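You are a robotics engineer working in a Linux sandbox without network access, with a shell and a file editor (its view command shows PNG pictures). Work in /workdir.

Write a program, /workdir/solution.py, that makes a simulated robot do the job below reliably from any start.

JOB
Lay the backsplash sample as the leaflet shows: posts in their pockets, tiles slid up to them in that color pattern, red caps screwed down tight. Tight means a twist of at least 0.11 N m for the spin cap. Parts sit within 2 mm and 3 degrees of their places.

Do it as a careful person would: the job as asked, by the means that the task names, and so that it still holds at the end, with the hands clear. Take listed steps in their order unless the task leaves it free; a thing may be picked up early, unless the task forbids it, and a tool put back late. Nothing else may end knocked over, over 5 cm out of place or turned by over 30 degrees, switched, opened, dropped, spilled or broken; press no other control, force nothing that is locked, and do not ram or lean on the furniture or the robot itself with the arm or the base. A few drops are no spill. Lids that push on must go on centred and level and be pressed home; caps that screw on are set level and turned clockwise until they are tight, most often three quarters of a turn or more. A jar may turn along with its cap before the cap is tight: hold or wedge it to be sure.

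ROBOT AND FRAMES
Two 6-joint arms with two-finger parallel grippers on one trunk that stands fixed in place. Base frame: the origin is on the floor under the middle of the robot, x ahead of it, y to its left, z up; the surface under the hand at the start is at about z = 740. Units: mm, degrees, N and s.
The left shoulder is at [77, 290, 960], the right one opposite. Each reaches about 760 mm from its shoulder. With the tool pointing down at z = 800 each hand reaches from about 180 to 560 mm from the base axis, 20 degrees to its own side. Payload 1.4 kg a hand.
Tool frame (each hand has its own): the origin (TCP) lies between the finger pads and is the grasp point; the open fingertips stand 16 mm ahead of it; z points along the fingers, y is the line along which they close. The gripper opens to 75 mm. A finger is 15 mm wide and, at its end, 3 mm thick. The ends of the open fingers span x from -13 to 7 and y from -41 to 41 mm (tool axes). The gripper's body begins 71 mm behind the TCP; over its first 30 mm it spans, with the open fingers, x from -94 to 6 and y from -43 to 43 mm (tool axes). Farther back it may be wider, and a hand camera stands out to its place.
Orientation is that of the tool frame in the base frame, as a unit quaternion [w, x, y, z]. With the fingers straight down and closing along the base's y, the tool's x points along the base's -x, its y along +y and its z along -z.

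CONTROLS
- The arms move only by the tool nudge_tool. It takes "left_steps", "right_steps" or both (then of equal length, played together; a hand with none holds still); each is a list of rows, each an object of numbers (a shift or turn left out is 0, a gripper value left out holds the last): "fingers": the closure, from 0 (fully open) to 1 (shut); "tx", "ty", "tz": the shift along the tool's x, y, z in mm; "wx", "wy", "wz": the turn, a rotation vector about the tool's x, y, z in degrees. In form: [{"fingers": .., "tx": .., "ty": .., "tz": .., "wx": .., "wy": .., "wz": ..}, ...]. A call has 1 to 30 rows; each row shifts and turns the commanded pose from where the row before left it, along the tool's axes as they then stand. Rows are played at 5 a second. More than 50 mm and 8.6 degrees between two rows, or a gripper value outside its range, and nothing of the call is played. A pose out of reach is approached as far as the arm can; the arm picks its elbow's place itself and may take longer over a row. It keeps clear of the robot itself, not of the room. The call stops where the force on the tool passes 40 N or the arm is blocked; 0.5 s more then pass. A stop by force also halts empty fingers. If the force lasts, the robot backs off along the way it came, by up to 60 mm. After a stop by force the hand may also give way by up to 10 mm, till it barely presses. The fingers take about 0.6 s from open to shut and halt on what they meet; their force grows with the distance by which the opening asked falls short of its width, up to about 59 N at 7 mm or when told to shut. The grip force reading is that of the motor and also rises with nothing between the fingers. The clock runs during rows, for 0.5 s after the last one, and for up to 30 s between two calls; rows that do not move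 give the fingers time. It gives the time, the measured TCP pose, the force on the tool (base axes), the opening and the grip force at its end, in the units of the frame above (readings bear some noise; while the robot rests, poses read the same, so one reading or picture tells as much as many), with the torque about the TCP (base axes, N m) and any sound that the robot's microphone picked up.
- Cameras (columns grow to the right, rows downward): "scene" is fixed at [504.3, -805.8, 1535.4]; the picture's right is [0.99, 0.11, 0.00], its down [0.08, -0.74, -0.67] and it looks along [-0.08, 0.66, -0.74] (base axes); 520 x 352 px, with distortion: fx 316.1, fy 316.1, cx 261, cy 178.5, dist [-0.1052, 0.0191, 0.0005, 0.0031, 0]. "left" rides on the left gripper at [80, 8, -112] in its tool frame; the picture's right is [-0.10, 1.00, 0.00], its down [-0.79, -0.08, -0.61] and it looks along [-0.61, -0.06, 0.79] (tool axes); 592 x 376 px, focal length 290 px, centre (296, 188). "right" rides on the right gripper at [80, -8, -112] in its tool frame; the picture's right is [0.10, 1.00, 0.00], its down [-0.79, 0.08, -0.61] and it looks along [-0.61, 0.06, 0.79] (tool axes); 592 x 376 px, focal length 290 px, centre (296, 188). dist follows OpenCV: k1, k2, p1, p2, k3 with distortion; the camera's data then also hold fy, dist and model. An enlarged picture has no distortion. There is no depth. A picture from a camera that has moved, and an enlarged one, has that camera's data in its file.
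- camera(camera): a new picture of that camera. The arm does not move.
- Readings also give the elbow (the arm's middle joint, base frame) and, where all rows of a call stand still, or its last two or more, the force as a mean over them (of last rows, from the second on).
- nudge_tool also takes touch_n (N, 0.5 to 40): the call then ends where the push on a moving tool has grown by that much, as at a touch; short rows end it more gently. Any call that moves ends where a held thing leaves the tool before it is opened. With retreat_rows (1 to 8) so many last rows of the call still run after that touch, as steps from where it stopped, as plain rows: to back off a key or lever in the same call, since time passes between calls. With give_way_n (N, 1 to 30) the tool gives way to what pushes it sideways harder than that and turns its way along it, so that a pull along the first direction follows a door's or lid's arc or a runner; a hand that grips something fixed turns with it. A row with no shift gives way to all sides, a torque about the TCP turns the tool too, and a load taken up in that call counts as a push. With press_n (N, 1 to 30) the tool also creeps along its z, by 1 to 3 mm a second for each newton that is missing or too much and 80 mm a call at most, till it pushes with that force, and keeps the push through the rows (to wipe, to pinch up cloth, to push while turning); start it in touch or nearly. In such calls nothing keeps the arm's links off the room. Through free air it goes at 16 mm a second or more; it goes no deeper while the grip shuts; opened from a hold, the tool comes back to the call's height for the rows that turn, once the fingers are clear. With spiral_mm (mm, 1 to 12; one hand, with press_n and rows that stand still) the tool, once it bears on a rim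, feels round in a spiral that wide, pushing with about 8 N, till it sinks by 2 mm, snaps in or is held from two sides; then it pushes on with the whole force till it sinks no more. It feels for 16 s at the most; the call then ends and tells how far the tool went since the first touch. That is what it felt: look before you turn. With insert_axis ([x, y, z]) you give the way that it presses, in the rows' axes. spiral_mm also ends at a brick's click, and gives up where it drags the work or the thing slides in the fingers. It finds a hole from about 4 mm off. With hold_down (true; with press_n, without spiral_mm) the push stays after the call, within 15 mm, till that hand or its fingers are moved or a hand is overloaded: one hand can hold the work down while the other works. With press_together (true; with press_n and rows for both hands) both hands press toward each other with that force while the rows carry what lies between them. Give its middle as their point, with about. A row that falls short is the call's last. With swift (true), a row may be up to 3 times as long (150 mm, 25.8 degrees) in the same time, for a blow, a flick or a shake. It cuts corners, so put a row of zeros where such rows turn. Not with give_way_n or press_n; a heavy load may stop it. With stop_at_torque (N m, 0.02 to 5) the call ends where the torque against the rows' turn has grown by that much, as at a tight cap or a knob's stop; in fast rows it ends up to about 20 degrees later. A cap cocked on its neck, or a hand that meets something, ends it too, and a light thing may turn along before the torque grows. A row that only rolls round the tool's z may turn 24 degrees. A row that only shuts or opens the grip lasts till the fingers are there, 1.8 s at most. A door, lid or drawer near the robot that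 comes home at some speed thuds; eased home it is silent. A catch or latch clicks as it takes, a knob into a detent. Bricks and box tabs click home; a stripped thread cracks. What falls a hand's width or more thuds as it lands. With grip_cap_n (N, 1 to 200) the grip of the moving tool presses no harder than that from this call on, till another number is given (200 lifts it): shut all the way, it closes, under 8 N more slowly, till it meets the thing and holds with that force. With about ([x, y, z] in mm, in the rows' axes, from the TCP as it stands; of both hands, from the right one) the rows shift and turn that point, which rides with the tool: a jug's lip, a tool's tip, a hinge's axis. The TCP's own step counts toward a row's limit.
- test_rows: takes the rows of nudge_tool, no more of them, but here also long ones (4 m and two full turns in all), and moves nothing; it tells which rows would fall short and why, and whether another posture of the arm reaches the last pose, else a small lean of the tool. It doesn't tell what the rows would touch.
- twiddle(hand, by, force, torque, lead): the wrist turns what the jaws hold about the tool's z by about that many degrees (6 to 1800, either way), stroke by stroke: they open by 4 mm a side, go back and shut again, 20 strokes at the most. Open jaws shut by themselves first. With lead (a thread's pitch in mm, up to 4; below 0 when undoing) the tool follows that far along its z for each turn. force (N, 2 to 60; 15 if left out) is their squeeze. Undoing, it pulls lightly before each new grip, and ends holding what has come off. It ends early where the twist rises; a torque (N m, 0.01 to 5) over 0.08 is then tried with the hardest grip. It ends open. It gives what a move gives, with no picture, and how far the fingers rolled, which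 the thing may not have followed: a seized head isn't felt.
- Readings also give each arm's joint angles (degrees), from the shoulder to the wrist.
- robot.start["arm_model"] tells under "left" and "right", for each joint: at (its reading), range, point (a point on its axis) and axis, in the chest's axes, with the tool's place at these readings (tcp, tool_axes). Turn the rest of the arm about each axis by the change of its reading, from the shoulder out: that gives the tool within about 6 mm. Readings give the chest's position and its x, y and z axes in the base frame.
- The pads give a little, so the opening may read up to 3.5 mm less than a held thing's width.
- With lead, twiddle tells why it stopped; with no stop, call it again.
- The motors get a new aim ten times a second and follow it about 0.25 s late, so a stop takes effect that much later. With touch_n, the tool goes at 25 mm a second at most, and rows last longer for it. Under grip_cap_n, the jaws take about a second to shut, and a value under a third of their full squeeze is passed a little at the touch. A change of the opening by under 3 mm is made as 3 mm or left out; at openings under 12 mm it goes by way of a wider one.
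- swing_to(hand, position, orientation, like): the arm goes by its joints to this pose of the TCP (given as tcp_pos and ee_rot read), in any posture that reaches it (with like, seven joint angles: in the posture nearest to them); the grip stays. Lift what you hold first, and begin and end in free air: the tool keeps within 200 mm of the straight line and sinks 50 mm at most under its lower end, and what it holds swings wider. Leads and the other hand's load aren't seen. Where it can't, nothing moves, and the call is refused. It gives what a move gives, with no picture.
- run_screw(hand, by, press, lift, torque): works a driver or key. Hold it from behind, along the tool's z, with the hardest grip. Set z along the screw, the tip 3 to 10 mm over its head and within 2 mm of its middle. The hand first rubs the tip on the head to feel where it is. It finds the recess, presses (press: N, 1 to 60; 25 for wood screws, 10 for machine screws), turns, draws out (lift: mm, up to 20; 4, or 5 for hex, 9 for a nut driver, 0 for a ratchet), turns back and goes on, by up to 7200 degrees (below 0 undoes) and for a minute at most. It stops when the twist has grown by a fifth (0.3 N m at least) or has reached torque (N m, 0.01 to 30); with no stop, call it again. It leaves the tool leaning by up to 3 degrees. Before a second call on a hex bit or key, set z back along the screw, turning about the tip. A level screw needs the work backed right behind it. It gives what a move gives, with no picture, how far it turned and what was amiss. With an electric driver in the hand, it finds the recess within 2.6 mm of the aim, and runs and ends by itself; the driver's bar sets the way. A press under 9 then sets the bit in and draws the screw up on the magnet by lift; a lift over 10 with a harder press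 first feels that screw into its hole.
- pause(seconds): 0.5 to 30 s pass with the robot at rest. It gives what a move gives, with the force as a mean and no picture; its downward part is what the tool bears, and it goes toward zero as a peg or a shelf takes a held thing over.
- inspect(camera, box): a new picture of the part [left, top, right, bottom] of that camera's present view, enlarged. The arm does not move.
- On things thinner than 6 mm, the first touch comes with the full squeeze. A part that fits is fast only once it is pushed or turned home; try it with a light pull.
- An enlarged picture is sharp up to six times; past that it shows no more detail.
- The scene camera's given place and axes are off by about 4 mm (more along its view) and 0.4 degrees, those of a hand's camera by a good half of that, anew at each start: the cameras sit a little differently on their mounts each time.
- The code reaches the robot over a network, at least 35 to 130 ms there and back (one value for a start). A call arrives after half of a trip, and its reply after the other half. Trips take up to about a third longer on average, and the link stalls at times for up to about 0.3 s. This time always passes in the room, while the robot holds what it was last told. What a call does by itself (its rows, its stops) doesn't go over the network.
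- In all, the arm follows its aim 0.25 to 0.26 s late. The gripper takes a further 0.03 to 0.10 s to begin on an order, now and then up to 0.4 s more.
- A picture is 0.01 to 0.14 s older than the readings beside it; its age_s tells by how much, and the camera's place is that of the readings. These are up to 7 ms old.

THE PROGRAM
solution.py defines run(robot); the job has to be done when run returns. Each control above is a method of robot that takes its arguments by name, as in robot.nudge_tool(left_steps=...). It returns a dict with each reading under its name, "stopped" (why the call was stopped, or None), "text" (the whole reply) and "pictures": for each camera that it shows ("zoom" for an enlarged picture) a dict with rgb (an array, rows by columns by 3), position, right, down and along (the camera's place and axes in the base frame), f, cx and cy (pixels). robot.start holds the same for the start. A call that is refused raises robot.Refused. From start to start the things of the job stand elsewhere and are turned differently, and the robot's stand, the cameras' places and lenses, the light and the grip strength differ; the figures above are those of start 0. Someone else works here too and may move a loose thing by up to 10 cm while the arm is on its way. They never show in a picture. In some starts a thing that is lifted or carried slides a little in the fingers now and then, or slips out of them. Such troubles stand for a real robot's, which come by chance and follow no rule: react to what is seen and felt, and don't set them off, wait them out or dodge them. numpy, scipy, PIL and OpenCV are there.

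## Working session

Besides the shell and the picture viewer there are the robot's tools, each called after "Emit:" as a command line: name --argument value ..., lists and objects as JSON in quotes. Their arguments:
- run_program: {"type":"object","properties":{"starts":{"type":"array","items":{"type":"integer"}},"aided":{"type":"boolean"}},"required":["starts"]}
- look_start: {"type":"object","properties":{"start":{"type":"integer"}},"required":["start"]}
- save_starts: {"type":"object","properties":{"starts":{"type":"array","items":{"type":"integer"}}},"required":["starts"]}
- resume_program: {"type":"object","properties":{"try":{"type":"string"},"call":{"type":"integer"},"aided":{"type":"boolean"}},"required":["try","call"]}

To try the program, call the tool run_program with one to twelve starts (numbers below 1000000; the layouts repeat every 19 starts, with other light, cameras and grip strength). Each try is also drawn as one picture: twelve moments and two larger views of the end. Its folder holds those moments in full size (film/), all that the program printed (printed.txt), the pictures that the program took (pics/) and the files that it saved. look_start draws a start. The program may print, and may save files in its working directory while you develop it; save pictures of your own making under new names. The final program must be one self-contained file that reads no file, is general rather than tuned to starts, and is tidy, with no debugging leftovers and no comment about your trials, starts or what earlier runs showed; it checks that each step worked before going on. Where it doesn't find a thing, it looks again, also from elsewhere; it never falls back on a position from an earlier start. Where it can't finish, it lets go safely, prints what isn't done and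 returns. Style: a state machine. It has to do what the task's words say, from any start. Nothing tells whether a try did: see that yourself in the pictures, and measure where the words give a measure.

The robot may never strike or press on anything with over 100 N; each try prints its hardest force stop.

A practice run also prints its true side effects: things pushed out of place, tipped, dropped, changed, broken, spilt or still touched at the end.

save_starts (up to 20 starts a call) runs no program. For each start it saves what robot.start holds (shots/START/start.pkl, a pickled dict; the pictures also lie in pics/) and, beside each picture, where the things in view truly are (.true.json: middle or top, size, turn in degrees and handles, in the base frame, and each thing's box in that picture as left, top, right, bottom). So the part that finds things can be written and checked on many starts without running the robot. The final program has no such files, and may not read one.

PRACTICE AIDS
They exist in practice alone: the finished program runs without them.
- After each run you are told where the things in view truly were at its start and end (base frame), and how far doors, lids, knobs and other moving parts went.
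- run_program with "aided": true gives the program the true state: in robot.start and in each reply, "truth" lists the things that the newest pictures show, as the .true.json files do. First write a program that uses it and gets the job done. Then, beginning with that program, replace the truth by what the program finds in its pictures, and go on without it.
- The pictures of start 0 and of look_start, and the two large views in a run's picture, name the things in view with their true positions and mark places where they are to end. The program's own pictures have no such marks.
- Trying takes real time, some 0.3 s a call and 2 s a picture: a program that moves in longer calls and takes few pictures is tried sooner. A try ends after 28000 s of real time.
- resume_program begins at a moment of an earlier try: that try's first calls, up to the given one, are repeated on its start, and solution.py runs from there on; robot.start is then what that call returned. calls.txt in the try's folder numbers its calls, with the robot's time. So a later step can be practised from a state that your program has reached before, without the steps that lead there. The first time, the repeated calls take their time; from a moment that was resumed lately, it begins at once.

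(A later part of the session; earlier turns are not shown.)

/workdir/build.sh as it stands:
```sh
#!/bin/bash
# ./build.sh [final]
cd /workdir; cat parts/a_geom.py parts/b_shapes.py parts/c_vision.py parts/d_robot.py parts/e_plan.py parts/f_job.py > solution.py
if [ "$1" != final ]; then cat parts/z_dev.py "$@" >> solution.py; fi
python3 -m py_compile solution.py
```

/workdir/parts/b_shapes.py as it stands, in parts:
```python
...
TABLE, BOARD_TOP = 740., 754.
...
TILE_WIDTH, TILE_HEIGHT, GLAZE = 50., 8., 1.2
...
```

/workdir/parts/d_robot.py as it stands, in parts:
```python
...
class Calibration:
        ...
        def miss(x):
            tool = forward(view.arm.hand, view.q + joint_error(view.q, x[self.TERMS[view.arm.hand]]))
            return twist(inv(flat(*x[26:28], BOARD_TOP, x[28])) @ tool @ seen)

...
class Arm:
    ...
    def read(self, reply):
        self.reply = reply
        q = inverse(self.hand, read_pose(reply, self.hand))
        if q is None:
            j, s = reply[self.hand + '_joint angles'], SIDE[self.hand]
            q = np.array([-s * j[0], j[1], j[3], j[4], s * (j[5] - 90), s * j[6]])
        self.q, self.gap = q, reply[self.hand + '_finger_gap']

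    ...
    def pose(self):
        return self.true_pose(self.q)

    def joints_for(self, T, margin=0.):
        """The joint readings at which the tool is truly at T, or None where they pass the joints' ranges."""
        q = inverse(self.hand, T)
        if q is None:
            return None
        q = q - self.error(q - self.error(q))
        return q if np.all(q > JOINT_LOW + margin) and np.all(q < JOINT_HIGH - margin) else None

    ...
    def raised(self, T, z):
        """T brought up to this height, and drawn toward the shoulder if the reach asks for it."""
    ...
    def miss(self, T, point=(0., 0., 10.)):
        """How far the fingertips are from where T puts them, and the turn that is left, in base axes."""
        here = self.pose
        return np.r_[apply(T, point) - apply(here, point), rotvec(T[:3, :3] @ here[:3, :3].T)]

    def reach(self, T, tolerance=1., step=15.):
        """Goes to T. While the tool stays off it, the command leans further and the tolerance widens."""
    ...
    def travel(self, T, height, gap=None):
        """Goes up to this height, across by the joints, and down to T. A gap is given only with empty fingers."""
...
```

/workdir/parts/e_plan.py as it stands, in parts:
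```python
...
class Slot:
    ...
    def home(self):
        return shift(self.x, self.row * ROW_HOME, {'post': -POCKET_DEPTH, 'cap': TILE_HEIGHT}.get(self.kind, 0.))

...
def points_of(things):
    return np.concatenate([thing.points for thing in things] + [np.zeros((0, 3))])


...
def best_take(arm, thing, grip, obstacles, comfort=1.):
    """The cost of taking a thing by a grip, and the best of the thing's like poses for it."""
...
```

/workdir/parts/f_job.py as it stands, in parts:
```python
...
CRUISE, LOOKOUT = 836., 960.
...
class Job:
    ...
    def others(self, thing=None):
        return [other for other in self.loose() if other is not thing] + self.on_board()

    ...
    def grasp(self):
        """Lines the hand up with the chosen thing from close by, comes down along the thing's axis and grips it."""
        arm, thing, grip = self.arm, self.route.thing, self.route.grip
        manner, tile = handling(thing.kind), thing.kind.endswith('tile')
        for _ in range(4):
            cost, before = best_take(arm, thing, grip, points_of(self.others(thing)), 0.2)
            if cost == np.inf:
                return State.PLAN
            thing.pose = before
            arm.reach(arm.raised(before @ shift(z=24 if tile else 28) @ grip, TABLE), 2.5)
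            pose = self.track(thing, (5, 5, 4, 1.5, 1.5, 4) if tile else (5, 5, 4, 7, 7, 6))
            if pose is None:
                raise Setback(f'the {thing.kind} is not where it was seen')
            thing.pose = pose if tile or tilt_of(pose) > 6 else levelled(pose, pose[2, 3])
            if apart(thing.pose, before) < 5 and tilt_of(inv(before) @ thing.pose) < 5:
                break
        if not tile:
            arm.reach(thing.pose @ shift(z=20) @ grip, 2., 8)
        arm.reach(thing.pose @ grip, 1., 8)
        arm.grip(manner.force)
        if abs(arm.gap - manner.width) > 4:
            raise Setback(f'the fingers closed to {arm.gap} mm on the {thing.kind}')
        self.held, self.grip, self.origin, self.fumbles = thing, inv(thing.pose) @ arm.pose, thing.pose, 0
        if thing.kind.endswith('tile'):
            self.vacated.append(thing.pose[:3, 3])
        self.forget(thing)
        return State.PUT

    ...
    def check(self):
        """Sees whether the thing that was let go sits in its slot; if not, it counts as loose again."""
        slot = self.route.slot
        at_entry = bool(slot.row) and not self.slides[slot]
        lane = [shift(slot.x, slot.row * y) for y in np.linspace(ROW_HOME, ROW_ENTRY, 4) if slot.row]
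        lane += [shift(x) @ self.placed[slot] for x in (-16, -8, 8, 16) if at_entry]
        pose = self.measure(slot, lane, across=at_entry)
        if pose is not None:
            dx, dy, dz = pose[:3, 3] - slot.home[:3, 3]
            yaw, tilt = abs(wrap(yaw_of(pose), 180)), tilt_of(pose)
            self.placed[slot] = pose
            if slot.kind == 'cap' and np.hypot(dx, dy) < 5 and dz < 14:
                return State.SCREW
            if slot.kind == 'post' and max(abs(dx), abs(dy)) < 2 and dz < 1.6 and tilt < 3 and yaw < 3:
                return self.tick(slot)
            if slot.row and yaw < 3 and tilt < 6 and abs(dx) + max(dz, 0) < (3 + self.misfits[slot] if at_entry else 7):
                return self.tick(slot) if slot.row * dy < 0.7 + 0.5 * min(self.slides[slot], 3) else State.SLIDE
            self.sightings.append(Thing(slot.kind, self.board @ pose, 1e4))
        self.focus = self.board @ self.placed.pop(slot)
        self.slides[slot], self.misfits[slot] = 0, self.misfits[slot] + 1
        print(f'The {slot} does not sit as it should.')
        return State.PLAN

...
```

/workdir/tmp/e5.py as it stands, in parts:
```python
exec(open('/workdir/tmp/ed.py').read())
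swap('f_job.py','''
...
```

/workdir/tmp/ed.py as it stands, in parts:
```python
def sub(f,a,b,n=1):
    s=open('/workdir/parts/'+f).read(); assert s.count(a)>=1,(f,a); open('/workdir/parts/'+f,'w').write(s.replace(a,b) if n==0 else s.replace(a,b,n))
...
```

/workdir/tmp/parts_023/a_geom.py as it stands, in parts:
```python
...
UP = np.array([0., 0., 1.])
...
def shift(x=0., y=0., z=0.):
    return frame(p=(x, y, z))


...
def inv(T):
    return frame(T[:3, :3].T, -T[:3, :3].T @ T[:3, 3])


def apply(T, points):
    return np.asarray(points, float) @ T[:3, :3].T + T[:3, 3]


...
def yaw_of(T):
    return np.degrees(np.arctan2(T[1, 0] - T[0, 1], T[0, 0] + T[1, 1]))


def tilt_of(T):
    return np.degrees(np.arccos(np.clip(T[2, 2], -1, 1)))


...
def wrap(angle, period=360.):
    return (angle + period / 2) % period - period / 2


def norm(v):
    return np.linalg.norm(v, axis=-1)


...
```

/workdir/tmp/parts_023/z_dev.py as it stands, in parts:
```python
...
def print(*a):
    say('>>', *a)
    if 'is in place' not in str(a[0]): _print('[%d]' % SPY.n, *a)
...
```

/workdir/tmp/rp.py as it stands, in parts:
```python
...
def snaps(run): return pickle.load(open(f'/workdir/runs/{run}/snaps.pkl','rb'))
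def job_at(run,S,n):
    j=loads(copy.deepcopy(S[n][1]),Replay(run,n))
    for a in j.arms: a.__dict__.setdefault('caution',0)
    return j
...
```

```bash
cd /workdir && cat parts/d_robot.py
```

```text
# ---------------------------------------------------------------- the robot

FULL_GAP = 75.
ROW_SHIFT, ROW_TURN, MAX_ROWS = 48., 8.3, 30
FRICTION = np.array([0.2, 0.85, 0.45, 0.25, 0.33, 0.28])
MID_POSTURE = np.array([0., 35., 90., 50., 0., 0.])


class Setback(Exception):
    """A step did not go as planned."""


def read_pose(reply, hand):
    w, x, y, z = reply[hand + '_ee_rot']
    return frame(Rotation.from_quat([x, y, z, w]).as_matrix(), reply[hand + '_tcp_pos'])


def camera_pose(picture):
    U, _, V = np.linalg.svd(np.array([picture['right'], picture['down'], picture['along']]).T)
    return frame(U @ V, picture['position'])


def joint_error(q, terms):
    """How far the joints truly stand from their readings: an offset and a slope for each, and the wrist's sag."""
    error = terms[:6] + terms[6:12] * np.radians(q - MID_POSTURE)
    error[3] += terms[12] * np.radians(q[1] + q[2] + q[3] - 180)
    return error


class Calibration:
    """A Kalman filter over both arms' joint errors and the board's place, fed with pictures of the board."""
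    TERMS = {'left': slice(0, 13), 'right': slice(13, 26)}
    VIEW_NOISE = np.diag([0.8, 0.8, 0.8, 0.25, 0.25, 0.2]) ** 2

    def __init__(self):
        mean = np.r_[np.zeros(6), -0.5, -0.5, -0.5, 0., -2., 0., -1.5]
        spread = np.r_[1., 1.5, 1.5, 2., 2., 2.5, np.full(7, 0.8)]
        self.state = np.r_[mean, mean, np.zeros(3)]
        self.covariance = np.diag(np.r_[spread, spread, np.zeros(3)] ** 2)
        self.knows_board = False

    @property
    def board(self):
        return flat(*self.state[26:28], BOARD_TOP, self.state[28])

    def update(self, view, result):
        seen = view.arm.mount @ inv(view.camera) @ result.pose
        moved = apart(result.pose, self.board) > 40 or abs(wrap(yaw_of(result.pose) - self.state[28])) > 12
        if not self.knows_board or moved or not self.correct(view, seen, result, 60):
            self.state[26:] = *result.pose[:2, 3], yaw_of(result.pose)
            self.covariance[26:] = self.covariance[:, 26:] = 0
            self.covariance[26:, 26:] = np.diag([50., 50., 10.]) ** 2
            self.knows_board = self.correct(view, seen, result, np.inf)

    def correct(self, view, seen, result, gate):
        def miss(x):
            tool = forward(view.arm.hand, view.q + joint_error(view.q, x[self.TERMS[view.arm.hand]]))
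            return twist(inv(flat(*x[26:28], BOARD_TOP, x[28])) @ tool @ seen)

        P = self.covariance + np.diag(np.r_[np.zeros(26), 0.3, 0.3, 0.1] ** 2)
        x = self.state
        for _ in range(3):
            r = miss(x)
            H = np.array([(miss(x + 0.01 * e) - r) / 0.01 for e in np.eye(len(x))]).T
            S = H @ P @ H.T + np.linalg.inv(result.information) + self.VIEW_NOISE
            innovation = -r - H @ (self.state - x)
            gain = P @ H.T @ np.linalg.inv(S)
            x = self.state + gain @ innovation
        if innovation @ np.linalg.solve(S, innovation) > gate:
            return False
        self.state, self.covariance = x, P - gain @ S @ gain.T
        return True


def rows_between(A, B):
    """The rows of nudge_tool that lead straight from one commanded pose to another."""
    way, spin = B[:3, 3] - A[:3, 3], rotvec(A[:3, :3].T @ B[:3, :3])
    count = int(max(1, np.ceil(norm(way) / ROW_SHIFT), np.ceil(norm(spin) / ROW_TURN)))
    poses = [frame(A[:3, :3] @ rot(*spin * s), A[:3, 3] + way * s) for s in np.linspace(0, 1, count + 1)]
    return [dict(zip(('tx', 'ty', 'tz', 'wx', 'wy', 'wz'), map(float, twist(inv(P) @ Q))))
            for P, Q in zip(poses, poses[1:])]


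class Arm:
    """One arm. Poses given to it and taken from it are true ones, as far as the calibration knows."""

    def __init__(self, robot, hand, calibration):
        self.robot, self.hand, self.calibration = robot, hand, calibration
        self.read(robot.start)
        self.aim, self.bias = read_pose(robot.start, hand), np.zeros(6)
        self.mount = inv(self.aim) @ camera_pose(robot.start['pictures'][hand])
        self.first_view = View(robot.start['pictures'][hand], self)
        self.mount_known, self.blind, self.caution = False, {}, 0.

    def read(self, reply):
        self.reply = reply
        q = inverse(self.hand, read_pose(reply, self.hand))
        if q is None:
            j, s = reply[self.hand + '_joint angles'], SIDE[self.hand]
            q = np.array([-s * j[0], j[1], j[3], j[4], s * (j[5] - 90), s * j[6]])
        self.q, self.gap = q, reply[self.hand + '_finger_gap']

    def error(self, q):
        return joint_error(q, self.calibration.state[Calibration.TERMS[self.hand]])

    def true_pose(self, q):
        return forward(self.hand, q + self.error(q))

    @property
    def pose(self):
        return self.true_pose(self.q)

    def joints_for(self, T, margin=0.):
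        """The joint readings at which the tool is truly at T, or None where they pass the joints' ranges."""
        q = inverse(self.hand, T)
        if q is None:
            return None
        q = q - self.error(q - self.error(q))
        return q if np.all(q > JOINT_LOW + margin) and np.all(q < JOINT_HIGH - margin) else None

    def needed(self, T):
        """The joint readings for T or, just beyond the reach, for T leaning a little toward the shoulder."""
        axis = np.cross(UP, arm_root(self.hand) - T[:3, 3])
        for lean in np.arange(0, 4.1, 0.5):
            q = self.joints_for(about(T[:3, 3], turn(*lean * axis / norm(axis))) @ T)
            if q is not None:
                return q
        raise Setback(f'a pose is out of the {self.hand} arm\'s reach')

    def raised(self, T, z):
        """T brought up to this height, and drawn toward the shoulder if the reach asks for it."""
        inward = arm_root(self.hand) - T[:3, 3]
        inward[2] = 0
        for pull in range(0, 120, 4):
            higher = shift(*(UP * max(z - T[2, 3], 0) + inward * pull / norm(inward))) @ T
            if self.joints_for(higher) is not None:
                return higher
        raise Setback(f'the {self.hand} arm finds no way up')

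    # -- moving

    def play(self, path, gap=None, rest=1, **options):
        """Commands these joint angles in turn, with the fingers at this gap."""
        rows = []
        for q in path:
            goal = forward(self.hand, q)
            rows += rows_between(self.aim, goal)
            self.aim = goal
        rows += [{'tx': 0.}] * rest
        if gap is not None:
            rows[0] = dict(rows[0], fingers=float(np.clip(1 - gap / FULL_GAP, 0, 1)))
        for first in range(0, len(rows), MAX_ROWS):
            self.read(self.robot.nudge_tool(**{self.hand + '_steps': rows[first:first + MAX_ROWS]}, **options))
            here = read_pose(self.reply, self.hand)
            if self.reply['stopped']:
                self.aim = here
                raise Setback(f'the {self.hand} arm was stopped: {self.reply["stopped"]}')
            if 'out of reach' in self.reply['text'] and norm(here[:3, 3] - self.aim[:3, 3]) > 15:
                self.aim, self.caution = here, self.caution + 5
                raise Setback(f'the {self.hand} arm fell short of its way')

    def settle(self):
        """Gives the present aim as an absolute command, since the sum of many small steps drifts."""
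        x, y, z, w = Rotation.from_matrix(self.aim[:3, :3]).as_quat().tolist()
        try:
            self.read(self.robot.swing_to(hand=self.hand, position=self.aim[:3, 3].tolist(), orientation=[w, x, y, z],
                                          like=list(self.reply[self.hand + '_joint angles'])))
        except self.robot.Refused:
            return
        self.bias = np.zeros(6)

    def lead(self, way):
        """How far ahead the command has to lie for the joints to go this way against their friction."""
        return self.bias + FRICTION * np.sign(way) * (abs(way) > np.array([0.04, 0.04, 0.04, 0.1, 0.1, 0.1]))

    def glide(self, poses, step=15., gap=None):
        """Goes through these poses on straight lines, so many mm a row."""
        path, here, q = [], self.pose, self.q
        for goal in poses:
            change = twist(inv(here) @ goal)
            count = int(max(1, np.ceil(norm(change[:3]) / step), np.ceil(norm(change[3:]) / min(step / 3, 7.6))))
            for s in np.arange(1, count + 1) / count:
                before, q = q, self.needed(here @ untwist(s * change))
                path.append(q + self.lead(q - before))
            here = goal
        self.play(path, gap)

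    def miss(self, T, point=(0., 0., 10.)):
        """How far the fingertips are from where T puts them, and the turn that is left, in base axes."""
        here = self.pose
        return np.r_[apply(T, point) - apply(here, point), rotvec(T[:3, :3] @ here[:3, :3].T)]

    def reach(self, T, tolerance=1., step=15.):
        """Goes to T. While the tool stays off it, the command leans further and the tolerance widens."""
        for allowed in tolerance + 0.5 * np.arange(6):
            self.glide([T], step)
            miss = self.miss(T)
            if norm(miss[:3]) < allowed and norm(miss[3:]) < 0.6 * allowed:
                return
            self.bias = self.bias + 0.3 * min(1, 4 / norm(miss)) * (self.needed(T) - self.q)
        if norm(miss[:3]) > tolerance + 5:
            raise Setback(f'the {self.hand} hand stays {norm(miss[:3]):.0f} mm from its aim')

    def travel(self, T, height, gap=None):
        """Goes up to this height, across by the joints, and down to T. A gap is given only with empty fingers."""
        self.bias = np.zeros(6)
        ends = [self.needed(self.raised(pose, height)) for pose in (self.pose, T)]
        way = twist(inv(self.true_pose(ends[0])) @ self.true_pose(ends[1]))
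        rows = max(norm(way[:3]) / 40, abs(ends[1] - ends[0]).max() / 7)
        count = int(np.ceil(rows)) + 1
        ease = lambda s: s - 0.5 * np.sin(2 * np.pi * s) / (2 * np.pi) * min(1, 4 / count)
        poses = [self.raised(self.true_pose(ends[0] + ease(k / count) * (ends[1] - ends[0])), height)
                 for k in range(count + 1)]
        path, q = [], self.q
        up, down = poses[0][2, 3] - self.pose[2, 3], poses[-1][2, 3] - T[2, 3]
        rise = [self.raised(self.pose, z) for z in np.arange(self.pose[2, 3] + 15, poses[0][2, 3], 25)]
        sink = [self.raised(T, z) for z in np.arange(T[2, 3], poses[-1][2, 3] - 1, 25)[::-1]]
        for pose in rise + poses[:1] * int(up > 1) + poses + sink + [T] * int(down <= 1):
            before, q = q, self.needed(pose)
            path.append(q + self.lead(q - before))
        self.play(path, gap, **({} if gap is None else {'grip_cap_n': 200.}))
        self.settle()

    def rise(self, z, gap=None):
        """Goes straight up to this height."""
        here = self.pose
        if z > here[2, 3] + 1:
            self.glide([self.raised(here, level) for level in np.linspace(here[2, 3], z, 4)[1:]], 15, gap)

    def grip(self, force):
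        self.play([], 0., 5, grip_cap_n=float(force))

    def release(self, gap):
        """Takes the push off what the fingers hold, and opens them."""
        self.play([self.q])
        self.play([], gap, 2)

    # -- seeing

    def look(self):
        return View(self.robot.camera(camera=self.hand)['pictures'][self.hand], self)

    def zoom(self, points, margin=5.):
        """An enlarged picture that holds these points."""
        size = np.array(self.first_view.rgb.shape[1::-1], float)
        seen = apply(inv(self.pose @ self.mount), points)
        pixels = np.clip(self.first_view.project(seen), 0, size)
        extent = np.ptp(pixels, axis=0) + 2 * margin * self.first_view.f / max(seen[:, 2].mean(), 30)
        half = size / 2 * np.clip((extent / size).max(), 0.18, 0.95)
        middle = np.clip((pixels.min(0) + pixels.max(0)) / 2, half, size - half)
        box = [int(round(v)) for v in (*(middle - half), *(middle + half))]
        return View(self.robot.inspect(camera=self.hand, box=box)['pictures']['zoom'], self)

    def in_sight(self, T, gap, points):
        """Which of these points the camera would see with the tool at T."""
        view = self.first_view
        if gap not in self.blind:
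            self.blind[gap] = view.shade([apply(inv(self.mount), solid) for solid in gripper_solids(gap)], 3.)
        return view.sample(self.blind[gap], view.project(apply(inv(T @ self.mount), points))[None], 255)[0] == 0

    def find_mount(self, view):
        """Finds how the camera sits on the hand, from the outline of the open fingers."""
        result = fit(finger_shape(view.gap), [view], view.tool, (2.5, 2.5, 2.5, 0.25, 0.25, 0.25), (7, 4, 2, 1),
                     masks=[np.zeros(view.rgb.shape[:2], np.uint8)])
        if result.good(0.75, 150):
            self.mount, self.mount_known = inv(result.pose) @ view.camera, True
```

```bash
cd /workdir && cat parts/e_plan.py; cat parts/z_dev.py; cat tmp/t45.py
```

```text
# ---------------------------------------------------------------- what goes where, and by which grip

ROW_HOME, ROW_ENTRY = 26.4, 48.4
THREAD_START, THREAD_PITCH = 17., 3.
MARGIN_SPOTS = [(x, side) for x in (-130, -70, 0, 70, 130) for side in (-1, 1)]


@dataclass(frozen=True)
class Slot:
    """A place on the board, whose label lies at -y. Row 1 is the rear row and row -1 the front one."""
    kind: str
    x: float
    row: int = 0

    @property
    def home(self):
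        return shift(self.x, self.row * ROW_HOME, {'post': -POCKET_DEPTH, 'cap': TILE_HEIGHT}.get(self.kind, 0.))

    def __str__(self):
        return f"{('', 'rear ', 'front ')[self.row]}{('middle', 'right', 'left')[int(np.sign(self.x))]} {self.kind}"


STAGES = [
    [Slot('post', -PITCH), Slot('post', PITCH)],
    [Slot('green long tile', -PITCH, 1), Slot('white long tile', PITCH, 1)],
    [Slot('white half tile', -1.5 * PITCH, -1), Slot('green long tile', 0., -1), Slot('blue half tile', 1.5 * PITCH, -1)],
    [Slot('cap', -PITCH), Slot('cap', PITCH)],
]
SLOTS = [slot for stage in STAGES for slot in stage]


@dataclass(frozen=True)
class Handling:
    """The fingers' gaps before, in and after a grip, its force, and the turns that leave the thing looking the same."""
    opening: float
    width: float
    release: float
    force: float
    spins: tuple


def handling(kind):
    return {'post': Handling(32., 9.5, 28., 35., (0, 180)),
            'cap': Handling(44., 26.5, 44., 24., tuple(range(0, 360, 45)))}.get(kind, Handling(62., 49., 59., 40., (0, 180)))


@lru_cache(None)
def surface(kind):
    """Points that cover the tops of a thing's solids."""
    points = []
    for solid in SHAPES[kind].solids:
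        low, high = solid.min(0), solid.max(0)
        axes = [np.linspace(low[k], high[k], int((high[k] - low[k]) / 3) + 2) for k in (0, 1)]
        points += [(x, y, high[2]) for x in axes[0] for y in axes[1] if np.hypot(x, y) <= norm(solid[:, :2]).max() + 0.1]
    return np.array(points)


@dataclass(eq=False)
class Thing:
    """Credit tells how well the pictures bear a thing out."""
    kind: str
    pose: np.ndarray
    credit: float = np.inf

    @property
    def solids(self):
        return [apply(self.pose, solid) for solid in SHAPES[self.kind].solids]

    @property
    def corners(self):
        return np.concatenate(self.solids)

    @property
    def points(self):
        return apply(self.pose, surface(self.kind))

    def overlaps(self, other):
        def within(a, b):
            x, y, z = abs(apply(inv(a.pose), b.pose[:3, 3]))
            return x < SHAPES[a.kind].size[0] / 2 + 8 and y < SHAPES[a.kind].size[1] / 2 + 8 and z < 25
        return within(self, other) or within(other, self)


def points_of(things):
    return np.concatenate([thing.points for thing in things] + [np.zeros((0, 3))])


@lru_cache(None)
def gripper_hulls(gap):
    camera = block(50, 56, -150, -100) + (90, 0, 0)
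    pieces = gripper_solids(gap) + [camera]
    return [ConvexHull(piece).equations for piece in pieces], np.concatenate(pieces[-2:])


def crowding(T, gap, obstacles):
    """A cost for the gripper at T coming close to these points, or to the table with its body."""
    hulls, body = gripper_hulls(gap)
    if apply(T, body)[:, 2].min() < BOARD_TOP + 18:
        return np.inf
    near = apply(inv(T), obstacles[norm(obstacles - T[:3, 3]) < 170])
    if not len(near):
        return 0.
    room = min((near @ planes[:, :3].T + planes[:, 3]).max(1).min() for planes in hulls)
    return max(4 - room, 0.) if room > 0 else np.inf


def strain(arm, T, comfort=1.):
    """A cost for the arm's posture at T. It jumps where the room to the nearest limit is less than the comfort asked."""
    q = arm.joints_for(T, 2.)
    if q is None:
        return np.inf
    room = min((np.minimum(q - JOINT_LOW, JOINT_HIGH - q).min() - 2) / 4, (q[2] - 27) / 11,
               (apart(T @ arm.mount, frame(p=arm_root(arm.hand))) - 90) / 40,
               (room_from_stand(forward(arm.hand, q)) - 3 - arm.caution) / 7)
    if room < 0.15:
        return np.inf
    cost = max(55 - q[2], 0) / 12 + max(abs(q[5]) - 85, 0) / 20 + max(abs(q[4]) - 40, 0) / 20
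    return cost + (room < comfort) * (10 + 20 * (comfort - room))


def fingertips(gap):
    """Points along the edges of the fingers' lowest parts, in the tool frame."""
    pieces = gripper_solids(gap)[0:4:2]
    return np.concatenate([piece[:4] + s * (piece[4:] - piece[:4]) for piece in pieces for s in np.linspace(0, 0.6, 17)])


def cap_grip(pitch):
    return tool_pose((0, 0, 28 - abs(pitch) / 25), 0, pitch) @ shift(1.5, 0, 0)


@lru_cache(None)
def grips(kind):
    """The poses of the tool, in a thing's frame, in which it can be held, each with a cost."""
    if kind == 'cap':
        return [(cap_grip(pitch), abs(pitch) / 12) for pitch in (0, -10, -18, -25, 12, 22)]
    if kind == 'post':
        return [(tool_pose((0, 0, 31), yaw, pitch) @ shift(3, 0, 0), abs(pitch) / 12)
                for yaw in range(0, 180, 15) for pitch in (0, -10, -18, -25, 12, 22)]
    offsets = (10, 28, 45, -12, -30, -45) if 'long' in kind else (0, 15, -15)
    found = []
    for pitch, offset in itertools.product((0, 9, 17, 24, -10, -18), offsets):
        tips = apply(tool_pose((0, 0, 0), 0, pitch), fingertips(TILE_WIDTH))
        lift = 1.5 - tips[:, 2].min()
        middle = tips[tips[:, 2] + lift < TILE_HEIGHT, 0].mean()
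        found.append((tool_pose((-offset - middle, 0, lift), 0, pitch), abs(pitch) / 15 + abs(offset - offsets[0]) / 35))
    return found


def ways_in(slot):
    """Paths into a slot, as a thing's poses on the board from hovering to resting, each with a cost.

    Posts and tiles go in tilted and short of their places, and are then pushed up to the pocket's corner or the rib.
    """
    if slot.kind == 'cap':
        return [([shift(slot.x, 0, 36), shift(slot.x, 0, 9)], 0.)]
    ways = []
    if slot.kind == 'post':
        for i, j in itertools.product((-1, 1), repeat=2):
            corner = (i * FOOT[0] / 2, j * FOOT[1] / 2, 0)
            ways.append(([shift(slot.x + i * d, j * d, z) @ about(corner, turn(-j * tilt, i * tilt, 0))
                          for d, z, tilt in ((-2.5, 4, 5), (-2.5, -5.5, 5), (11, -5.5, 5), (10, -7.5, 0))], 0.))
        return ways
    half = SHAPES[slot.kind].size[0] / 2
    slope = 5. if 'long' in slot.kind else 9.
    leads = [-np.sign(slot.x)] if slot.x else (-1, 1)
    for lead, lean, nearer in itertools.product(leads, range(-15, 16, 3), (0, 8)):
        corner = (lead * half, -np.sign(lean) * TILE_WIDTH / 2, 0)
        steps = ((-5, 8, slope), (-5, -6, slope), (8, -6, slope), (6, -3.5, 0), (2, -2.5, 0))
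        ways.append(([shift(slot.x + lead * d, slot.row * (ROW_ENTRY - nearer), z)
                      @ about(corner, turn(y=lead * tilt) @ turn(x=lean)) for d, z, tilt in steps], abs(lean) / 2 + nearer))
    return ways


def ways_aside(kind, spot):
    """The path to a spot on the board's free margin, where a thing can change hands."""
    x, side = spot
    place = shift(x, side * 90) if kind.endswith('tile') else flat(x, side * 80, 0, 90)
    return [([shift(z=8) @ place, shift(z=-3) @ place], abs(x) / 200)]


def best_take(arm, thing, grip, obstacles, comfort=1.):
    """The cost of taking a thing by a grip, and the best of the thing's like poses for it."""
    manner = handling(thing.kind)
    options = []
    for spin in manner.spins:
        pose = thing.pose @ turn(z=spin)
        cost = strain(arm, pose @ grip, comfort)
        options.append((cost + crowding(pose @ grip, manner.opening, obstacles) if cost < np.inf else cost, pose))
    return min(options, key=lambda option: option[0])


def best_put(arm, kind, grip, board, ways, obstacles, comfort=1.):
    """The cost of putting a held thing down on one of these ways, and the best of them."""
    manner = handling(kind)
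    best = (np.inf, None)
    for (way, cost), spin in itertools.product(sorted(ways, key=lambda w: w[1]), manner.spins):
        hovering, resting = (board @ pose @ turn(z=spin) @ grip for pose in (way[0], way[-1]))
        if cost < best[0]:
            cost += max(strain(arm, hovering, comfort), strain(arm, resting, comfort))
        if cost < best[0]:
            cost += crowding(shift(z=3) @ resting, manner.release, obstacles)
        if cost < best[0]:
            best = (cost, [pose @ turn(z=spin) for pose in way])
    return best


@dataclass
class Route:
    """The next move of a thing on its way to a slot: along one of these ways, or drawn nearer by so many mm."""
    cost: float
    thing: Thing
    slot: Slot
    arm: Arm = None
    grip: np.ndarray = None
    ways: list = None
    aside: bool = False
    draw: float = 0.


def toward_robot(tile):
    """A frame at the foot of a tile's far side, with x along the way to the robot."""
    spin = -90 if tile.pose[0, 1] > 0 else 90
    return levelled(tile.pose, tile.pose[2, 3]) @ turn(z=spin) @ shift(-TILE_WIDTH / 2)


def find_route(arms, thing, slot, board, others, vacated):
    """The cheapest way to bring a thing to its slot: directly, by the margin, or after drawing it nearer.

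    A tile is only drawn as far as other tiles have lain, which shows that the rails go on.
    """
    kind = thing.kind
    obstacles = points_of(others)
    options = [(arm, grip, cost) for arm in arms for grip, cost in grips(kind)]
    entry = ways_in(slot)
    beside = points_of([other for other in others if kind != 'cap' or other.kind != 'post'])

    def takes(item):
        return np.array([cost + best_take(arm, item, grip, obstacles)[0] for arm, grip, cost in options])

    def puts(ways, points):
        return np.array([best_put(arm, kind, grip, board, ways, points)[0] for arm, grip, _ in options])

    finish = puts(entry, beside)
    legs = [(finish, entry)]
    if (takes(thing) + finish).min() > 4:
        for spot in MARGIN_SPOTS:
            ways = ways_aside(kind, spot)
            resting = Thing(kind, board @ shift(z=3) @ ways[0][0][-1])
            if apart(resting.pose, thing.pose) > 25 and not any(resting.overlaps(other) for other in others):
                legs.append((puts(ways, obstacles) + 5 + (takes(resting) + finish).min(), ways))

    def cheapest(item):
        start = takes(item)
        totals, ways = min(((start + costs, ways) for costs, ways in legs), key=lambda leg: leg[0].min())
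        return Route(totals.min(), thing, slot, *options[totals.argmin()][:2], ways, ways is not entry)

    routes = [cheapest(thing)]
    if kind.endswith('tile') and routes[0].cost > 4 and apart(thing.pose, board) > 220:
        face = toward_robot(thing)
        rails = max([x for x, y, _ in apply(inv(face), np.reshape(vacated, (-1, 3))) if abs(y) < 35 and x < 220] + [25.])
        for length in np.arange(15., min(rails, 110), 15.):
            moved = Thing(kind, shift(*face[:3, 0] * length) @ thing.pose)
            if len(obstacles) and norm(obstacles[:, None, :2] - moved.points[None, ::2, :2]).min() < 10:
                break
            routes.append(Route(cheapest(moved).cost + 3 + length / 40, thing, slot, draw=length))
    return min(routes, key=lambda route: route.cost)


def find_shove(arms, at_work, face, length, obstacles):
    """An arm, a gap and the tool's pose at first touch, to push an upright face along the x axis of its frame."""
    best = (np.inf, None)
    for yaw, pitch, side in itertools.product((0, 90, 180, 270), (0, 12, 22, -12, -22, -32), range(-40, 41, 8)):
        gap = 0. if yaw % 180 else 30.
        if (gap and side) or np.hypot(pitch, side) > 43:
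            continue
        T = tool_pose((0, 0, 0), yaw, pitch, side)
        tips = apply(T, fingertips(gap))
        tips[:, 2] -= (lift := tips[:, 2].min() - max(2.5 - np.hypot(pitch, side) / 15, 0.5))
        low = tips[tips[:, 2] < TILE_HEIGHT]
        overhang = low[:, 0].max() - low[low[:, 2] < 4, 0].max()
        touch = face @ shift(-low[:, 0].max(), -low[:, 1].mean(), -lift) @ T
        way = face[:3, 0]
        for arm in arms:
            cost = (abs(pitch) + abs(side)) / 14 + overhang / 2 + gap / 60 + 2 * (arm is not at_work)
            for T in (shift(*-11 * way) @ touch, shift(*length * way) @ touch):
                cost += strain(arm, T, 0.4) if cost < best[0] else 0
                cost += crowding(T, gap, obstacles) if cost < best[0] else 0
            if cost < best[0]:
                best = (cost, (arm, gap, touch))
    if best[1] is None:
        raise Setback('neither arm can push the tile')
    return best[1]


def find_strokes(arms, at_work, centre):
    """An arm, a grip, and the yaws between which it can turn a cap that stands here."""
    best = (np.inf, None)
    for arm, (grip, cost) in itertools.product(arms, grips('cap')):
        yaws = np.arange(-200, 201, 10)
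        costs = np.array([strain(arm, centre @ turn(z=yaw) @ grip, 0.7) for yaw in yaws])
        for span in (6, 12, 18):
            for first in range(len(yaws) - span):
                total = cost + costs[first:first + span + 1].max() + 36 / span + 1.5 * (arm is not at_work)
                if total < best[0]:
                    best = (total, (arm, grip, yaws[first + span], yaws[first]))
    if best[1] is None:
        raise Setback('neither arm can turn the cap')
    return best[1]


def find_vantage(arms, at_work, thing, height, across=False):
    """An arm, a gap and a pose of the tool, this far above a thing, from which the camera sees its outline.

    A view across the thing's length shows best where its ends lie.
    """
    outline = thing.points[abs(surface(thing.kind)[:, :2] / np.array(SHAPES[thing.kind].size)).max(1) > 0.47]
    best = (np.inf, None)
    for arm, gap in itertools.product(arms, (0., FULL_GAP)):
        for yaw, pitch, back in itertools.product(range(0, 360, 30), (0, -15), (-10, 35, 70, 110, 160)):
            T = levelled(thing.pose, thing.pose[2, 3]) @ turn(z=yaw) @ tool_pose((-back, 0, height), 0, pitch)
            cost = back / 100 - pitch / 40 + 3 * (arm is not at_work) + across * abs(wrap(yaw - 90, 180)) / 12
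            if cost < best[0]:
                cost += strain(arm, T, 0.4)
            if cost < best[0]:
                cost += 8 * (1 - arm.in_sight(T, gap, outline).mean()) + abs(arm.joints_for(T) - arm.q).max() / 100
            if cost < best[0]:
                best = (cost, (arm, gap, T))
    if best[1] is None:
        raise Setback(f'neither hand can look at the {thing.kind}')
    return best[1]


# ---- development harness
import pickle, os, sys, time, traceback, copy
np.set_printoptions(precision=1, suppress=True, linewidth=200)
LOGF = []
class Spy:
    def __init__(s, robot):
        s.robot = robot; s.start = robot.start; s.Refused = robot.Refused; s.log = []; s.t = robot.start.get('t', 0); s.n = 0
    def __getattr__(s, name):
        if name.startswith('__'): raise AttributeError(name)
        def f(**k):
            s.n += 1
            r = getattr(s.robot, name)(**k); s.t = r.get('t', s.t)
            s.log.append(dict(n=s.n, name=name, args=k, r={a: b for a, b in r.items() if a != 'pictures'}))
            extra = {a: b for a, b in r.items() if not a.startswith(('left', 'right', 'chest')) and a not in ('t', 'text', 'pictures', 'truth', 'stopped')}
            extra = {a: b for a, b in extra.items() if name == 'nudge_tool' or name == 'swing_to'}
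            extra.update({a: b for a, b in r.items() if 'out of reach' in a})
            if extra or r.get('stopped'): say('!!', name, extra, r.get('stopped'))
            return r
        return f
    def __reduce__(s): return (get_spy, ())
def get_spy(): return SPY
FITS = []
_fit = fit
def fit(shape, views, guess, spread, reaches=(6, 3, 1.5, 1), covers=(), masks=None):
    r = _fit(shape, views, guess, spread, reaches, covers, masks)
    kind = [k for k, v in SHAPES.items() if v is shape]
    FITS.append(dict(kind=kind[0] if kind else None, guess=guess, spread=spread, reaches=reaches, covers=list(covers), res=r.__dict__,
                     views=[dict(n=v.n, hand=v.arm.hand, q=v.q, gap=v.gap, tool=v.tool, mount=v.arm.mount.copy(), f=v.f) for v in views]))
    return r
_view_init = View.__init__
def _vi(self, picture, arm):
    _view_init(self, picture, arm); self.n = SPY.n
    cv2.imwrite('v%03d.png' % self.n if self.n else 'v000%s.png' % arm.hand, np.asarray(picture['rgb'])[:, :, ::-1])
    VIEWS[self.n] = dict(f=self.f, centre=self.centre, hand=arm.hand, q=self.q, gap=self.gap, tool=self.tool, mount=arm.mount.copy())
View.__init__ = _vi
VIEWS = {}; MOVES = []; SNAPS = {}
_glide = Arm.glide
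def _gl(self, poses, *a, **k):
    q0 = self.q; _glide(self, poses, *a, **k)
    MOVES.append(dict(n=SPY.n, hand=self.hand, q0=q0, q=self.q, goal=self.joints_for(poses[-1]), cmd=inverse(self.hand, self.aim), miss=self.miss(poses[-1]), learn=True, bias=self.bias.copy()))
Arm.glide = _gl
def say(*a): LOGF.append(' '.join(['[%d %.0fs]' % (SPY.n, SPY.t)] + ['%.2f' % x if isinstance(x, float) else str(x) for x in a]))
_print = print
def print(*a):
    say('>>', *a)
    if 'is in place' not in str(a[0]): _print('[%d]' % SPY.n, *a)
def lastfit(): r = FITS[-1]['res']; return 's%.2f l%.0f' % (r['support'], r['length'])
def wrapm(name, after=None, before=None):
    old = getattr(Job, name)
    def f(self, *a, **k):
        if before: before(self, *a)
        r = old(self, *a, **k)
        if after: after(self, r, *a)
        return r
    setattr(Job, name, f)
def dumps(job):
    def enc(o):
        if isinstance(o, Arm): return ('Arm', o.hand)
        if isinstance(o, (Thing, Route, Slot)): return (type(o).__name__, id(o), {k: enc(v) for k, v in o.__dict__.items()})
        if isinstance(o, (list, set)): return (type(o).__name__, [enc(x) for x in o])
        if isinstance(o, Counter): return ('Counter', [(enc(k), v) for k, v in o.items()])
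        if isinstance(o, dict): return ('dict', [(enc(k), enc(v)) for k, v in o.items()])
        return ('raw', copy.deepcopy(o))
    return dict(job={k: enc(v) for k, v in job.__dict__.items() if k not in ('robot', 'calibration', 'arms', 'survey')}, cal=copy.deepcopy(job.calibration.__dict__),
                arms=[copy.deepcopy({k: v for k, v in a.__dict__.items() if k not in ('robot', 'calibration', 'first_view', 'blind')}) for a in job.arms],
                pic=[(a.first_view.f, a.first_view.centre) for a in job.arms])
def loads(S, robot):
    job = Job.__new__(Job); job.robot = robot; job.calibration = Calibration(); job.calibration.__dict__.update(S['cal']); job.arms = []; seen = {}
    for d, (f, c) in zip(S['arms'], S['pic']):
        a = Arm.__new__(Arm); a.__dict__.update(d); a.robot, a.calibration, a.blind = robot, job.calibration, {}
        a.first_view = View(dict(rgb=np.zeros((376, 592, 3), np.uint8), f=f, cx=c[0], cy=c[1]), a); job.arms.append(a)
    def dec(e):
        if e[0] == 'Arm': return [a for a in job.arms if a.hand == e[1]][0]
        if e[0] in ('Thing', 'Route', 'Slot'):
            if e[1] not in seen: seen[e[1]] = globals()[e[0]](**{k: dec(v) for k, v in e[2].items()})
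            return seen[e[1]]
        if e[0] in ('list', 'set'): return {'list': list, 'set': set}[e[0]](dec(x) for x in e[1])
        if e[0] == 'Counter': return Counter({dec(k): v for k, v in e[1]})
        if e[0] == 'dict': return {dec(k): dec(v) for k, v in e[1]}
        return e[1]
    job.__dict__.update({k: dec(v) for k, v in S['job'].items()})
    return job
for st in State:
    def bef(self, st=st):
        SNAPS.setdefault(SPY.n, (st.name, dumps(self)))
        if st is not State.PLAN: say(st.name, self.arm.hand)
    wrapm(st.name.lower(), before=bef)
def descr(job, r):
    ro = job.route
    if r is State.APPROACH:
        g = ro.grip
        say('route', ro.slot, 'from', ro.thing.pose[:3, 3], 'cost', float(ro.cost), 'draw %d' % ro.draw if ro.draw else '%s grip %s pitch %.0f %s' % (ro.arm.hand, g[:3, 3], np.degrees(np.arcsin(g[2, 0])), 'ASIDE' * ro.aside))
wrapm('plan', descr)
wrapm('survey', lambda j, r: say('board', j.board[:2, 3], yaw_of(j.board), [(t.kind[:7], *np.int32(t.pose[:3, 3]).tolist(), int(t.credit)) for t in j.loose()], 'rest', [(t.kind[:7], *np.int32(t.pose[:2, 3]).tolist(), int(t.credit)) for t in j.sightings if t not in j.loose()]))
wrapm('track', lambda j, r, t, *a: say(' track', t.kind[:7], None if r is None else twist(inv(t.pose) @ r), *['s%.2f l%.0f' % (f['res']['support'], f['res']['length']) for f in FITS[-12:] if f['views'][0]['n'] == SPY.n]))
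wrapm('locate_board', lambda j, r, *a: say(' board', twist(inv(j.board) @ r), lastfit()))
wrapm('measure', lambda j, r, slot, *e: say(' MEASURE', slot, None if r is None else twist(inv(slot.home) @ r)))
_fs = find_shove
def find_shove(*a):
    r = _fs(*a); say(' shove', r[0].hand, r[1], 'tilt', 180 - tilt_of(r[2])); return r
_fk = find_strokes
def find_strokes(*a):
    r = _fk(*a); say(' strokes', r[0].hand, 'tilt', 180 - tilt_of(r[1]), r[2], r[3]); return r
def dump():
    pickle.dump(dict(log=SPY.log, fits=FITS, views=VIEWS, moves=MOVES), open('log.pkl', 'wb')); pickle.dump(SNAPS, open('snaps.pkl', 'wb'))
    open('log.txt', 'w').write('\n'.join(LOGF) + '\n')
def report(truth):
    b = [t for t in truth if 'backer' in t['name']][0]; B = flat(*b['centre'][:2], BOARD_TOP, b['yaw']); out = []
    for t in truth:
        k = {'leveling post': 'post', 'spin cap': 'cap'}.get(t['name'], t['name'])
        if k not in SHAPES: continue
        p = apply(inv(B), t['centre']); s = min((s for s in SLOTS if s.kind == k), key=lambda s: norm(s.home[:2, 3] - p[:2]))
        out.append('%s %.1f %.1f z%.1f %s' % (str(s)[:14], *(p[:2] - s.home[:2, 3]), p[2], '' if k == 'cap' else 'y%.1f' % wrap(t['yaw'] - b['yaw'], 180)))
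    say('TRUTH', '; '.join(out)); _print('; '.join(out))
def run(robot):
    global SPY
    SPY = Spy(robot)
    try:
        if robot.start.get('t', 0) > 0.5:
            name, n = open('/workdir/tmp/resume.txt').read().split(); SPY.n = int(n)
            st, S = pickle.load(open(f'/workdir/runs/{name}/snaps.pkl', 'rb'))[int(n)]
            job = loads(S, SPY); first = [getattr(job, st.lower())]; survey = job.survey
            job.survey = lambda: (first.pop() if first else survey)()
            if st == 'SURVEY': job.survey = survey
            job.run()
        else: Job(SPY).run()
        if 'truth' in robot.start: report(SPY.camera(camera='scene')['truth'])
    except Exception: say(traceback.format_exc()); traceback.print_exc(file=sys.stdout)
    finally: dump()
from rp import *
res={};seen=[]
for run in sorted(os.listdir('/workdir/runs')):
    if run[:3] not in ('023','024'): continue
    L=getlog(run);S=snaps(run);log={l['n']:l for l in L['log']}
    for _,_,n,k in checks([run]):
        j=job_at(run,S,n);slot=j.route.slot
        if slot not in j.placed: continue
        Fb=[f for f in L['fits'] if f['kind']=='board' and f['views'][0]['n']==k][-1];B=Fb['res']['pose']
        Ft=[f for f in L['fits'] if f['views'][0]['n']==k+1];v=getview(run,k+1,L,Ft[0]['views'][0])
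        if run[:3]=='024':
            F=[Fit(**f['res']) for f in Ft];F=[f for f in F if f.good(.75,.4*sum(SHAPES[slot.kind].size))];p=max(F,key=lambda f:f.merit).pose if F else None
        else:
            j.arm.zoom=lambda *a:v
            tall=[Thing('post',B@shift(x,0,-3.5)) for x in(-76.4,76.4) if slot.row]
            lane=[shift(slot.x,slot.row*y) for y in np.linspace(26.4,48.4,4) if slot.row]
            p=j.track(Thing(slot.kind,B@j.placed[slot]),(3,4,2,3,3,3),tall,[B@l for l in lane],.75)
        if p is None or not slot.row or not j.slides[slot]: continue
        P=inv(B)@p;c=apply(P,(0,0,8));eye=apply(inv(B),v.camera[:3,3]);c2=eye+(c-eye)*(8-eye[2])/(c[2]-eye[2])
        e=np.r_[c-slot.home[:3,3]-(0,0,8),(c2-slot.home[:3,3])[:2]]*[1,slot.row,1,1,slot.row]
        if e[1]<3.5 and abs(e[0])<8 and (run,slot) not in seen: res.setdefault(slot.kind,[]).append(e);seen.append((run,slot))
for k,a in sorted(res.items()): a=np.array(a);print(k,len(a),'mean',a.mean(0),'sd',a.std(0));print('   raw',np.sort(a[:,1]).round(1));print('   ray',np.sort(a[:,4]).round(1))
```

```bash
cd /workdir && cp -r parts tmp/parts_024 && cat tmp/ed.py && python3 - <<'E'
exec(open('/workdir/tmp/ed.py').read())
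sub('f_job.py','''            dx, dy, dz = pose[:3, 3] - slot.home[:3, 3]
            yaw, tilt = abs(wrap(yaw_of(pose), 180)), tilt_of(pose)
            self.placed[slot] = pose
''','''            self.placed[slot] = self.grounded(pose) if slot.row else pose
            (dx, dy), dz = self.placed[slot][:2, 3] - slot.home[:2, 3], pose[2, 3] - slot.home[2, 3]
            yaw, tilt = abs(wrap(yaw_of(pose), 180)), tilt_of(pose)
''')
sub('f_job.py','''    # -- moving

    def use(''','''    def grounded(self, tile):
        """A tile's pose on the board, moved along the line of sight, which is least sure, to the board's level."""
        eye = apply(inv(self.board) @ self.arm.pose, self.arm.mount[:3, 3])
        top = apply(tile, TILE_HEIGHT * UP)
        return shift(*(top - eye) * (TILE_HEIGHT - top[2]) / (top[2] - eye[2])) @ tile

    # -- moving

    def use(''')
sub('f_job.py','0.7 + 0.5 * min(self.slides[slot], 3)','0.7 + 0.5 * min(self.slides[slot], 6)')
E
./build.sh; for r in 024_start56:23 024_start61:202 024_start66:181 024_start66:130; do d=${r%:*}; n=${r#*:}; echo == $r; awk -F'[][ ]' -v a=$((n-12)) -v b=$((n+14)) '$2>=a && $2<=b' runs/$d/log.txt | cut -c1-220; done
```

```text
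def sub(f,a,b,n=1):
    s=open('/workdir/parts/'+f).read(); assert s.count(a)>=1,(f,a); open('/workdir/parts/'+f,'w').write(s.replace(a,b) if n==0 else s.replace(a,b,n))
def swap(f,start,end,new):
    s=open('/workdir/parts/'+f).read(); i=s.index(start); j=s.index(end,i) if end else len(s); open('/workdir/parts/'+f,'w').write(s[:i]+new+s[j:])
== 024_start56:23
[20 26s] board [ 461. -115.] 85.30 [('post', 327, 121, 747, 512), ('blue ha', 425, -471, 747, 432), ('green l', 573, -484, 748, 381), ('green l', 527, 227, 750, 342), ('cap', 437, 206, 738, 313), ('cap', 434, -384, 748, 
[20 26s] route left post from [327.5 121.8 747.1] cost 0.26 right grip [-2.6 -1.5 31. ] pitch 0 
[20 26s] APPROACH right
[23 34s] GRASP right
[23 34s] >> Setback in GRASP: a pose is out of the right arm's reach.
[23 34s] RECOVER right
[26 38s] route left post from [322.9 120.5 750.2] cost 0.15 right grip [-2.6 -1.5 31. ] pitch 0 
[26 38s] APPROACH right
[29 46s] GRASP right
[31 48s]  track post [-1.  -1.9 -1.5  0.4 -2.  -0.3] s1.00 l129 s1.00 l129
== 024_start61:202
[191 261s]  track white l [-0.1 -0.6 -1.2  0.1 -0.6 -0.2] s1.00 l255 s1.00 l255
[199 273s] route rear right white long tile from [554.1 246.5 751.9] cost 11.96 left grip [-10.8   0.   17.7] pitch 0 ASIDE
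[199 273s] APPROACH left
[202 278s] GRASP left
[202 278s] >> Setback in GRASP: a pose is out of the left arm's reach.
[202 278s] RECOVER left
[205 282s] route rear right white long tile from [568.8 243.7 752.5] cost 12.56 left grip [-10.8   0.   17.7] pitch 0 ASIDE
[205 282s] APPROACH left
[208 290s] GRASP left
[211 293s]  track white l [ 0.7  0.4  0.2 -0.   0.   0.1] s0.98 l375 s0.98 l375
[214 297s] PUT left
== 024_start66:181
[170 240s]  track white l [-0.8 -1.9 -0.7  0.  -0.2 -0.2] s1.00 l252 s1.00 l252
[177 250s] route rear right white long tile from [558.9 319.7 752.7] cost 14.14 left grip [-10.8   0.   17.7] pitch 0 ASIDE
[177 250s] APPROACH left
[181 260s] GRASP left
[181 260s] >> Setback in GRASP: a pose is out of the left arm's reach.
[181 260s] RECOVER left
[184 263s] route rear right white long tile from [566.1 320.3 753.9] cost 14.62 left grip [-10.8   0.   17.7] pitch 0 ASIDE
[184 263s] APPROACH left
[187 272s] GRASP left
[189 274s]  track white l [-0.1  1.4 -1.4  0.2 -0.  -0. ] s1.00 l384 s1.00 l384
[193 280s] PUT left
== 024_start66:130
[120 172s] PUT left
[123 176s]  track green l [-0.7 -0.8  0.2  0.  -0.7  0.4] s1.00 l195 s1.00 l195
[124 176s]  board [ 0.2  0.1 -0.7  0.1  0.1 -0.1] s1.00 l292
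[130 183s] >> Setback in PUT: the left hand stays 7 mm from its aim.
[130 183s] RECOVER left
[132 186s] PUT left
[135 189s]  track green l [ 1.8  0.   0.1 -0.1 -0.2  0.1] s0.98 l192 s0.98 l192
[136 189s]  board [-0.9  1.  -0.5  0.1  0.   0.1] s1.00 l248
[143 196s]  track green l [-1.8  0.  -0.  -0.   0.1 -0.1] s0.97 l192 s0.96 l201
[144 196s]  board [-0.8  0.6 -0.3 -0.  -0.1  0.1] s1.00 l288
```

```bash
cd /workdir/tmp && cat rp.py | head -60; cat > t46.py <<'E'
from rp import *
for run,n in (('024_start56',23),('024_start61',202),('024_start66',181)):
    S=snaps(run); j=job_at(run,S,n); arm=j.arm; thing,grip=j.route.thing,j.route.grip
    cost,before=best_take(arm,thing,grip,points_of(j.others(thing)),0.2)
    hover=arm.raised(before@shift(z=24)@grip,TABLE)
    import builtins
    builtins.print(run,S[n][0],cost,arm.q,arm.joints_for(hover),arm.miss(hover))
E
python3 t46.py
```

```text
from off import *
import copy
src=open('/workdir/parts/z_dev.py').read()
exec(src[src.index('def loads'):src.index('for st in State')])
class Replay:
    class Refused(Exception): pass
    def __init__(s,run,n): s.run=run;s.L=getlog(run);s.log={l['n']:l for l in s.L['log']};s.n=n
    def pic(s,n):
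        v=s.L['views'][n];return dict(rgb=cv2.imread(f'/workdir/runs/{s.run}/v%03d.png'%n)[:,:,::-1],f=v['f'],cx=v['centre'][0],cy=v['centre'][1])
    def view(s,job,n):
        v=s.L['views'][n];a=[a for a in job.arms if a.hand==v['hand']][0];a.q,a.gap=v['q'],v['gap'];job.arm=a;return View(s.pic(n),a)
def snaps(run): return pickle.load(open(f'/workdir/runs/{run}/snaps.pkl','rb'))
def job_at(run,S,n):
    j=loads(copy.deepcopy(S[n][1]),Replay(run,n))
    for a in j.arms: a.__dict__.setdefault('caution',0)
    return j
def checks(runs):
    for run in runs:
        S=snaps(run);L=getlog(run);log={l['n']:l for l in L['log']}
        for n,(st,_) in S.items():
            if st!='CHECK': continue
            k=n+1
            while k in log and log[k]['name']!='camera': k+=1
            if k+1 in log and log[k+1]['name']=='inspect': yield run,S,n,k
024_start56 GRASP 0.15199881921076988 [ 52.6   59.8   46.96  72.27   0.34 -88.35] [62.63 62.   50.75 66.44  0.27 80.14] [ -0.44  -3.37 -34.7    0.01  -0.18 179.15]
024_start61 GRASP 0.5936638684051033 [-0.89 57.73 50.81 71.29 -1.39 82.71] [ -8.78  64.19  49.    67.29  -1.18 -90.09] [ 18.15  17.91 -45.28  -3.79  -0.66 179.85]
024_start66 GRASP 0.6175917942587946 [ -3.04  60.31  45.    70.43   1.78 -84.52] [ 4.39 64.65 47.07 65.34  2.28 88.18] [  8.63 -21.   -46.03  -0.83  -1.26 179.77]
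```

```bash
cd /workdir && python3 - <<'E'
exec(open('/workdir/tmp/ed.py').read())
sub('f_job.py','''            arm.reach(arm.raised(before @ shift(z=24 if tile else 28) @ grip, TABLE), 2.5)
''','''            hover = arm.raised(before @ shift(z=24 if tile else 28) @ grip, TABLE)
            if norm(arm.miss(hover)[3:]) > 60:
                arm.travel(hover, CRUISE)
            arm.reach(hover, 2.5)
''')
E
./build.sh; ls runs | tail -12; ls runs/024_start48 | grep -v '^v[0-9]'; cat runs/024_start48/printed.txt; ls runs/024_start48/film; ls runs/024_start48/pics | tail -5
```

```text
023_start48
023_start52
023_start53
023_start55
024_start48
024_start53
024_start54
024_start56
024_start61
024_start65
024_start66
024_start74
calls.txt
film
film.png
log.pkl
log.txt
pics
printed.txt
snaps.pkl
solution.py
[488] Not done: front left white half tile, front middle green long tile, front right blue half tile, left cap, right cap.
rear left gree -277.5 -75.2 z4.0 y-9.0; rear right whi 0.1 -0.7 z4.0 y0.0; rear left gree -0.2 -1.1 z4.0 y0.0; front left whi -226.9 56.4 z4.0 y-9.0; front right bl 1.0 0.4 z4.0 y0.0; right post 0.6 -0.3 z14.0 y0.0; left post -0.6 -0.7 z14.0 y0.0; right cap 315.2 33.2 z6.0 ; left cap -339.0 95.3 z6.0 
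00_0s.png
01_34s.png
02_72s.png
03_100s.png
04_127s.png
05_163s.png
06_231s.png
07_288s.png
08_359s.png
09_447s.png
10_621s.png
11_656s.png
531_right.png
532_zoom.json
532_zoom.png
536_scene.json
536_scene.png
```

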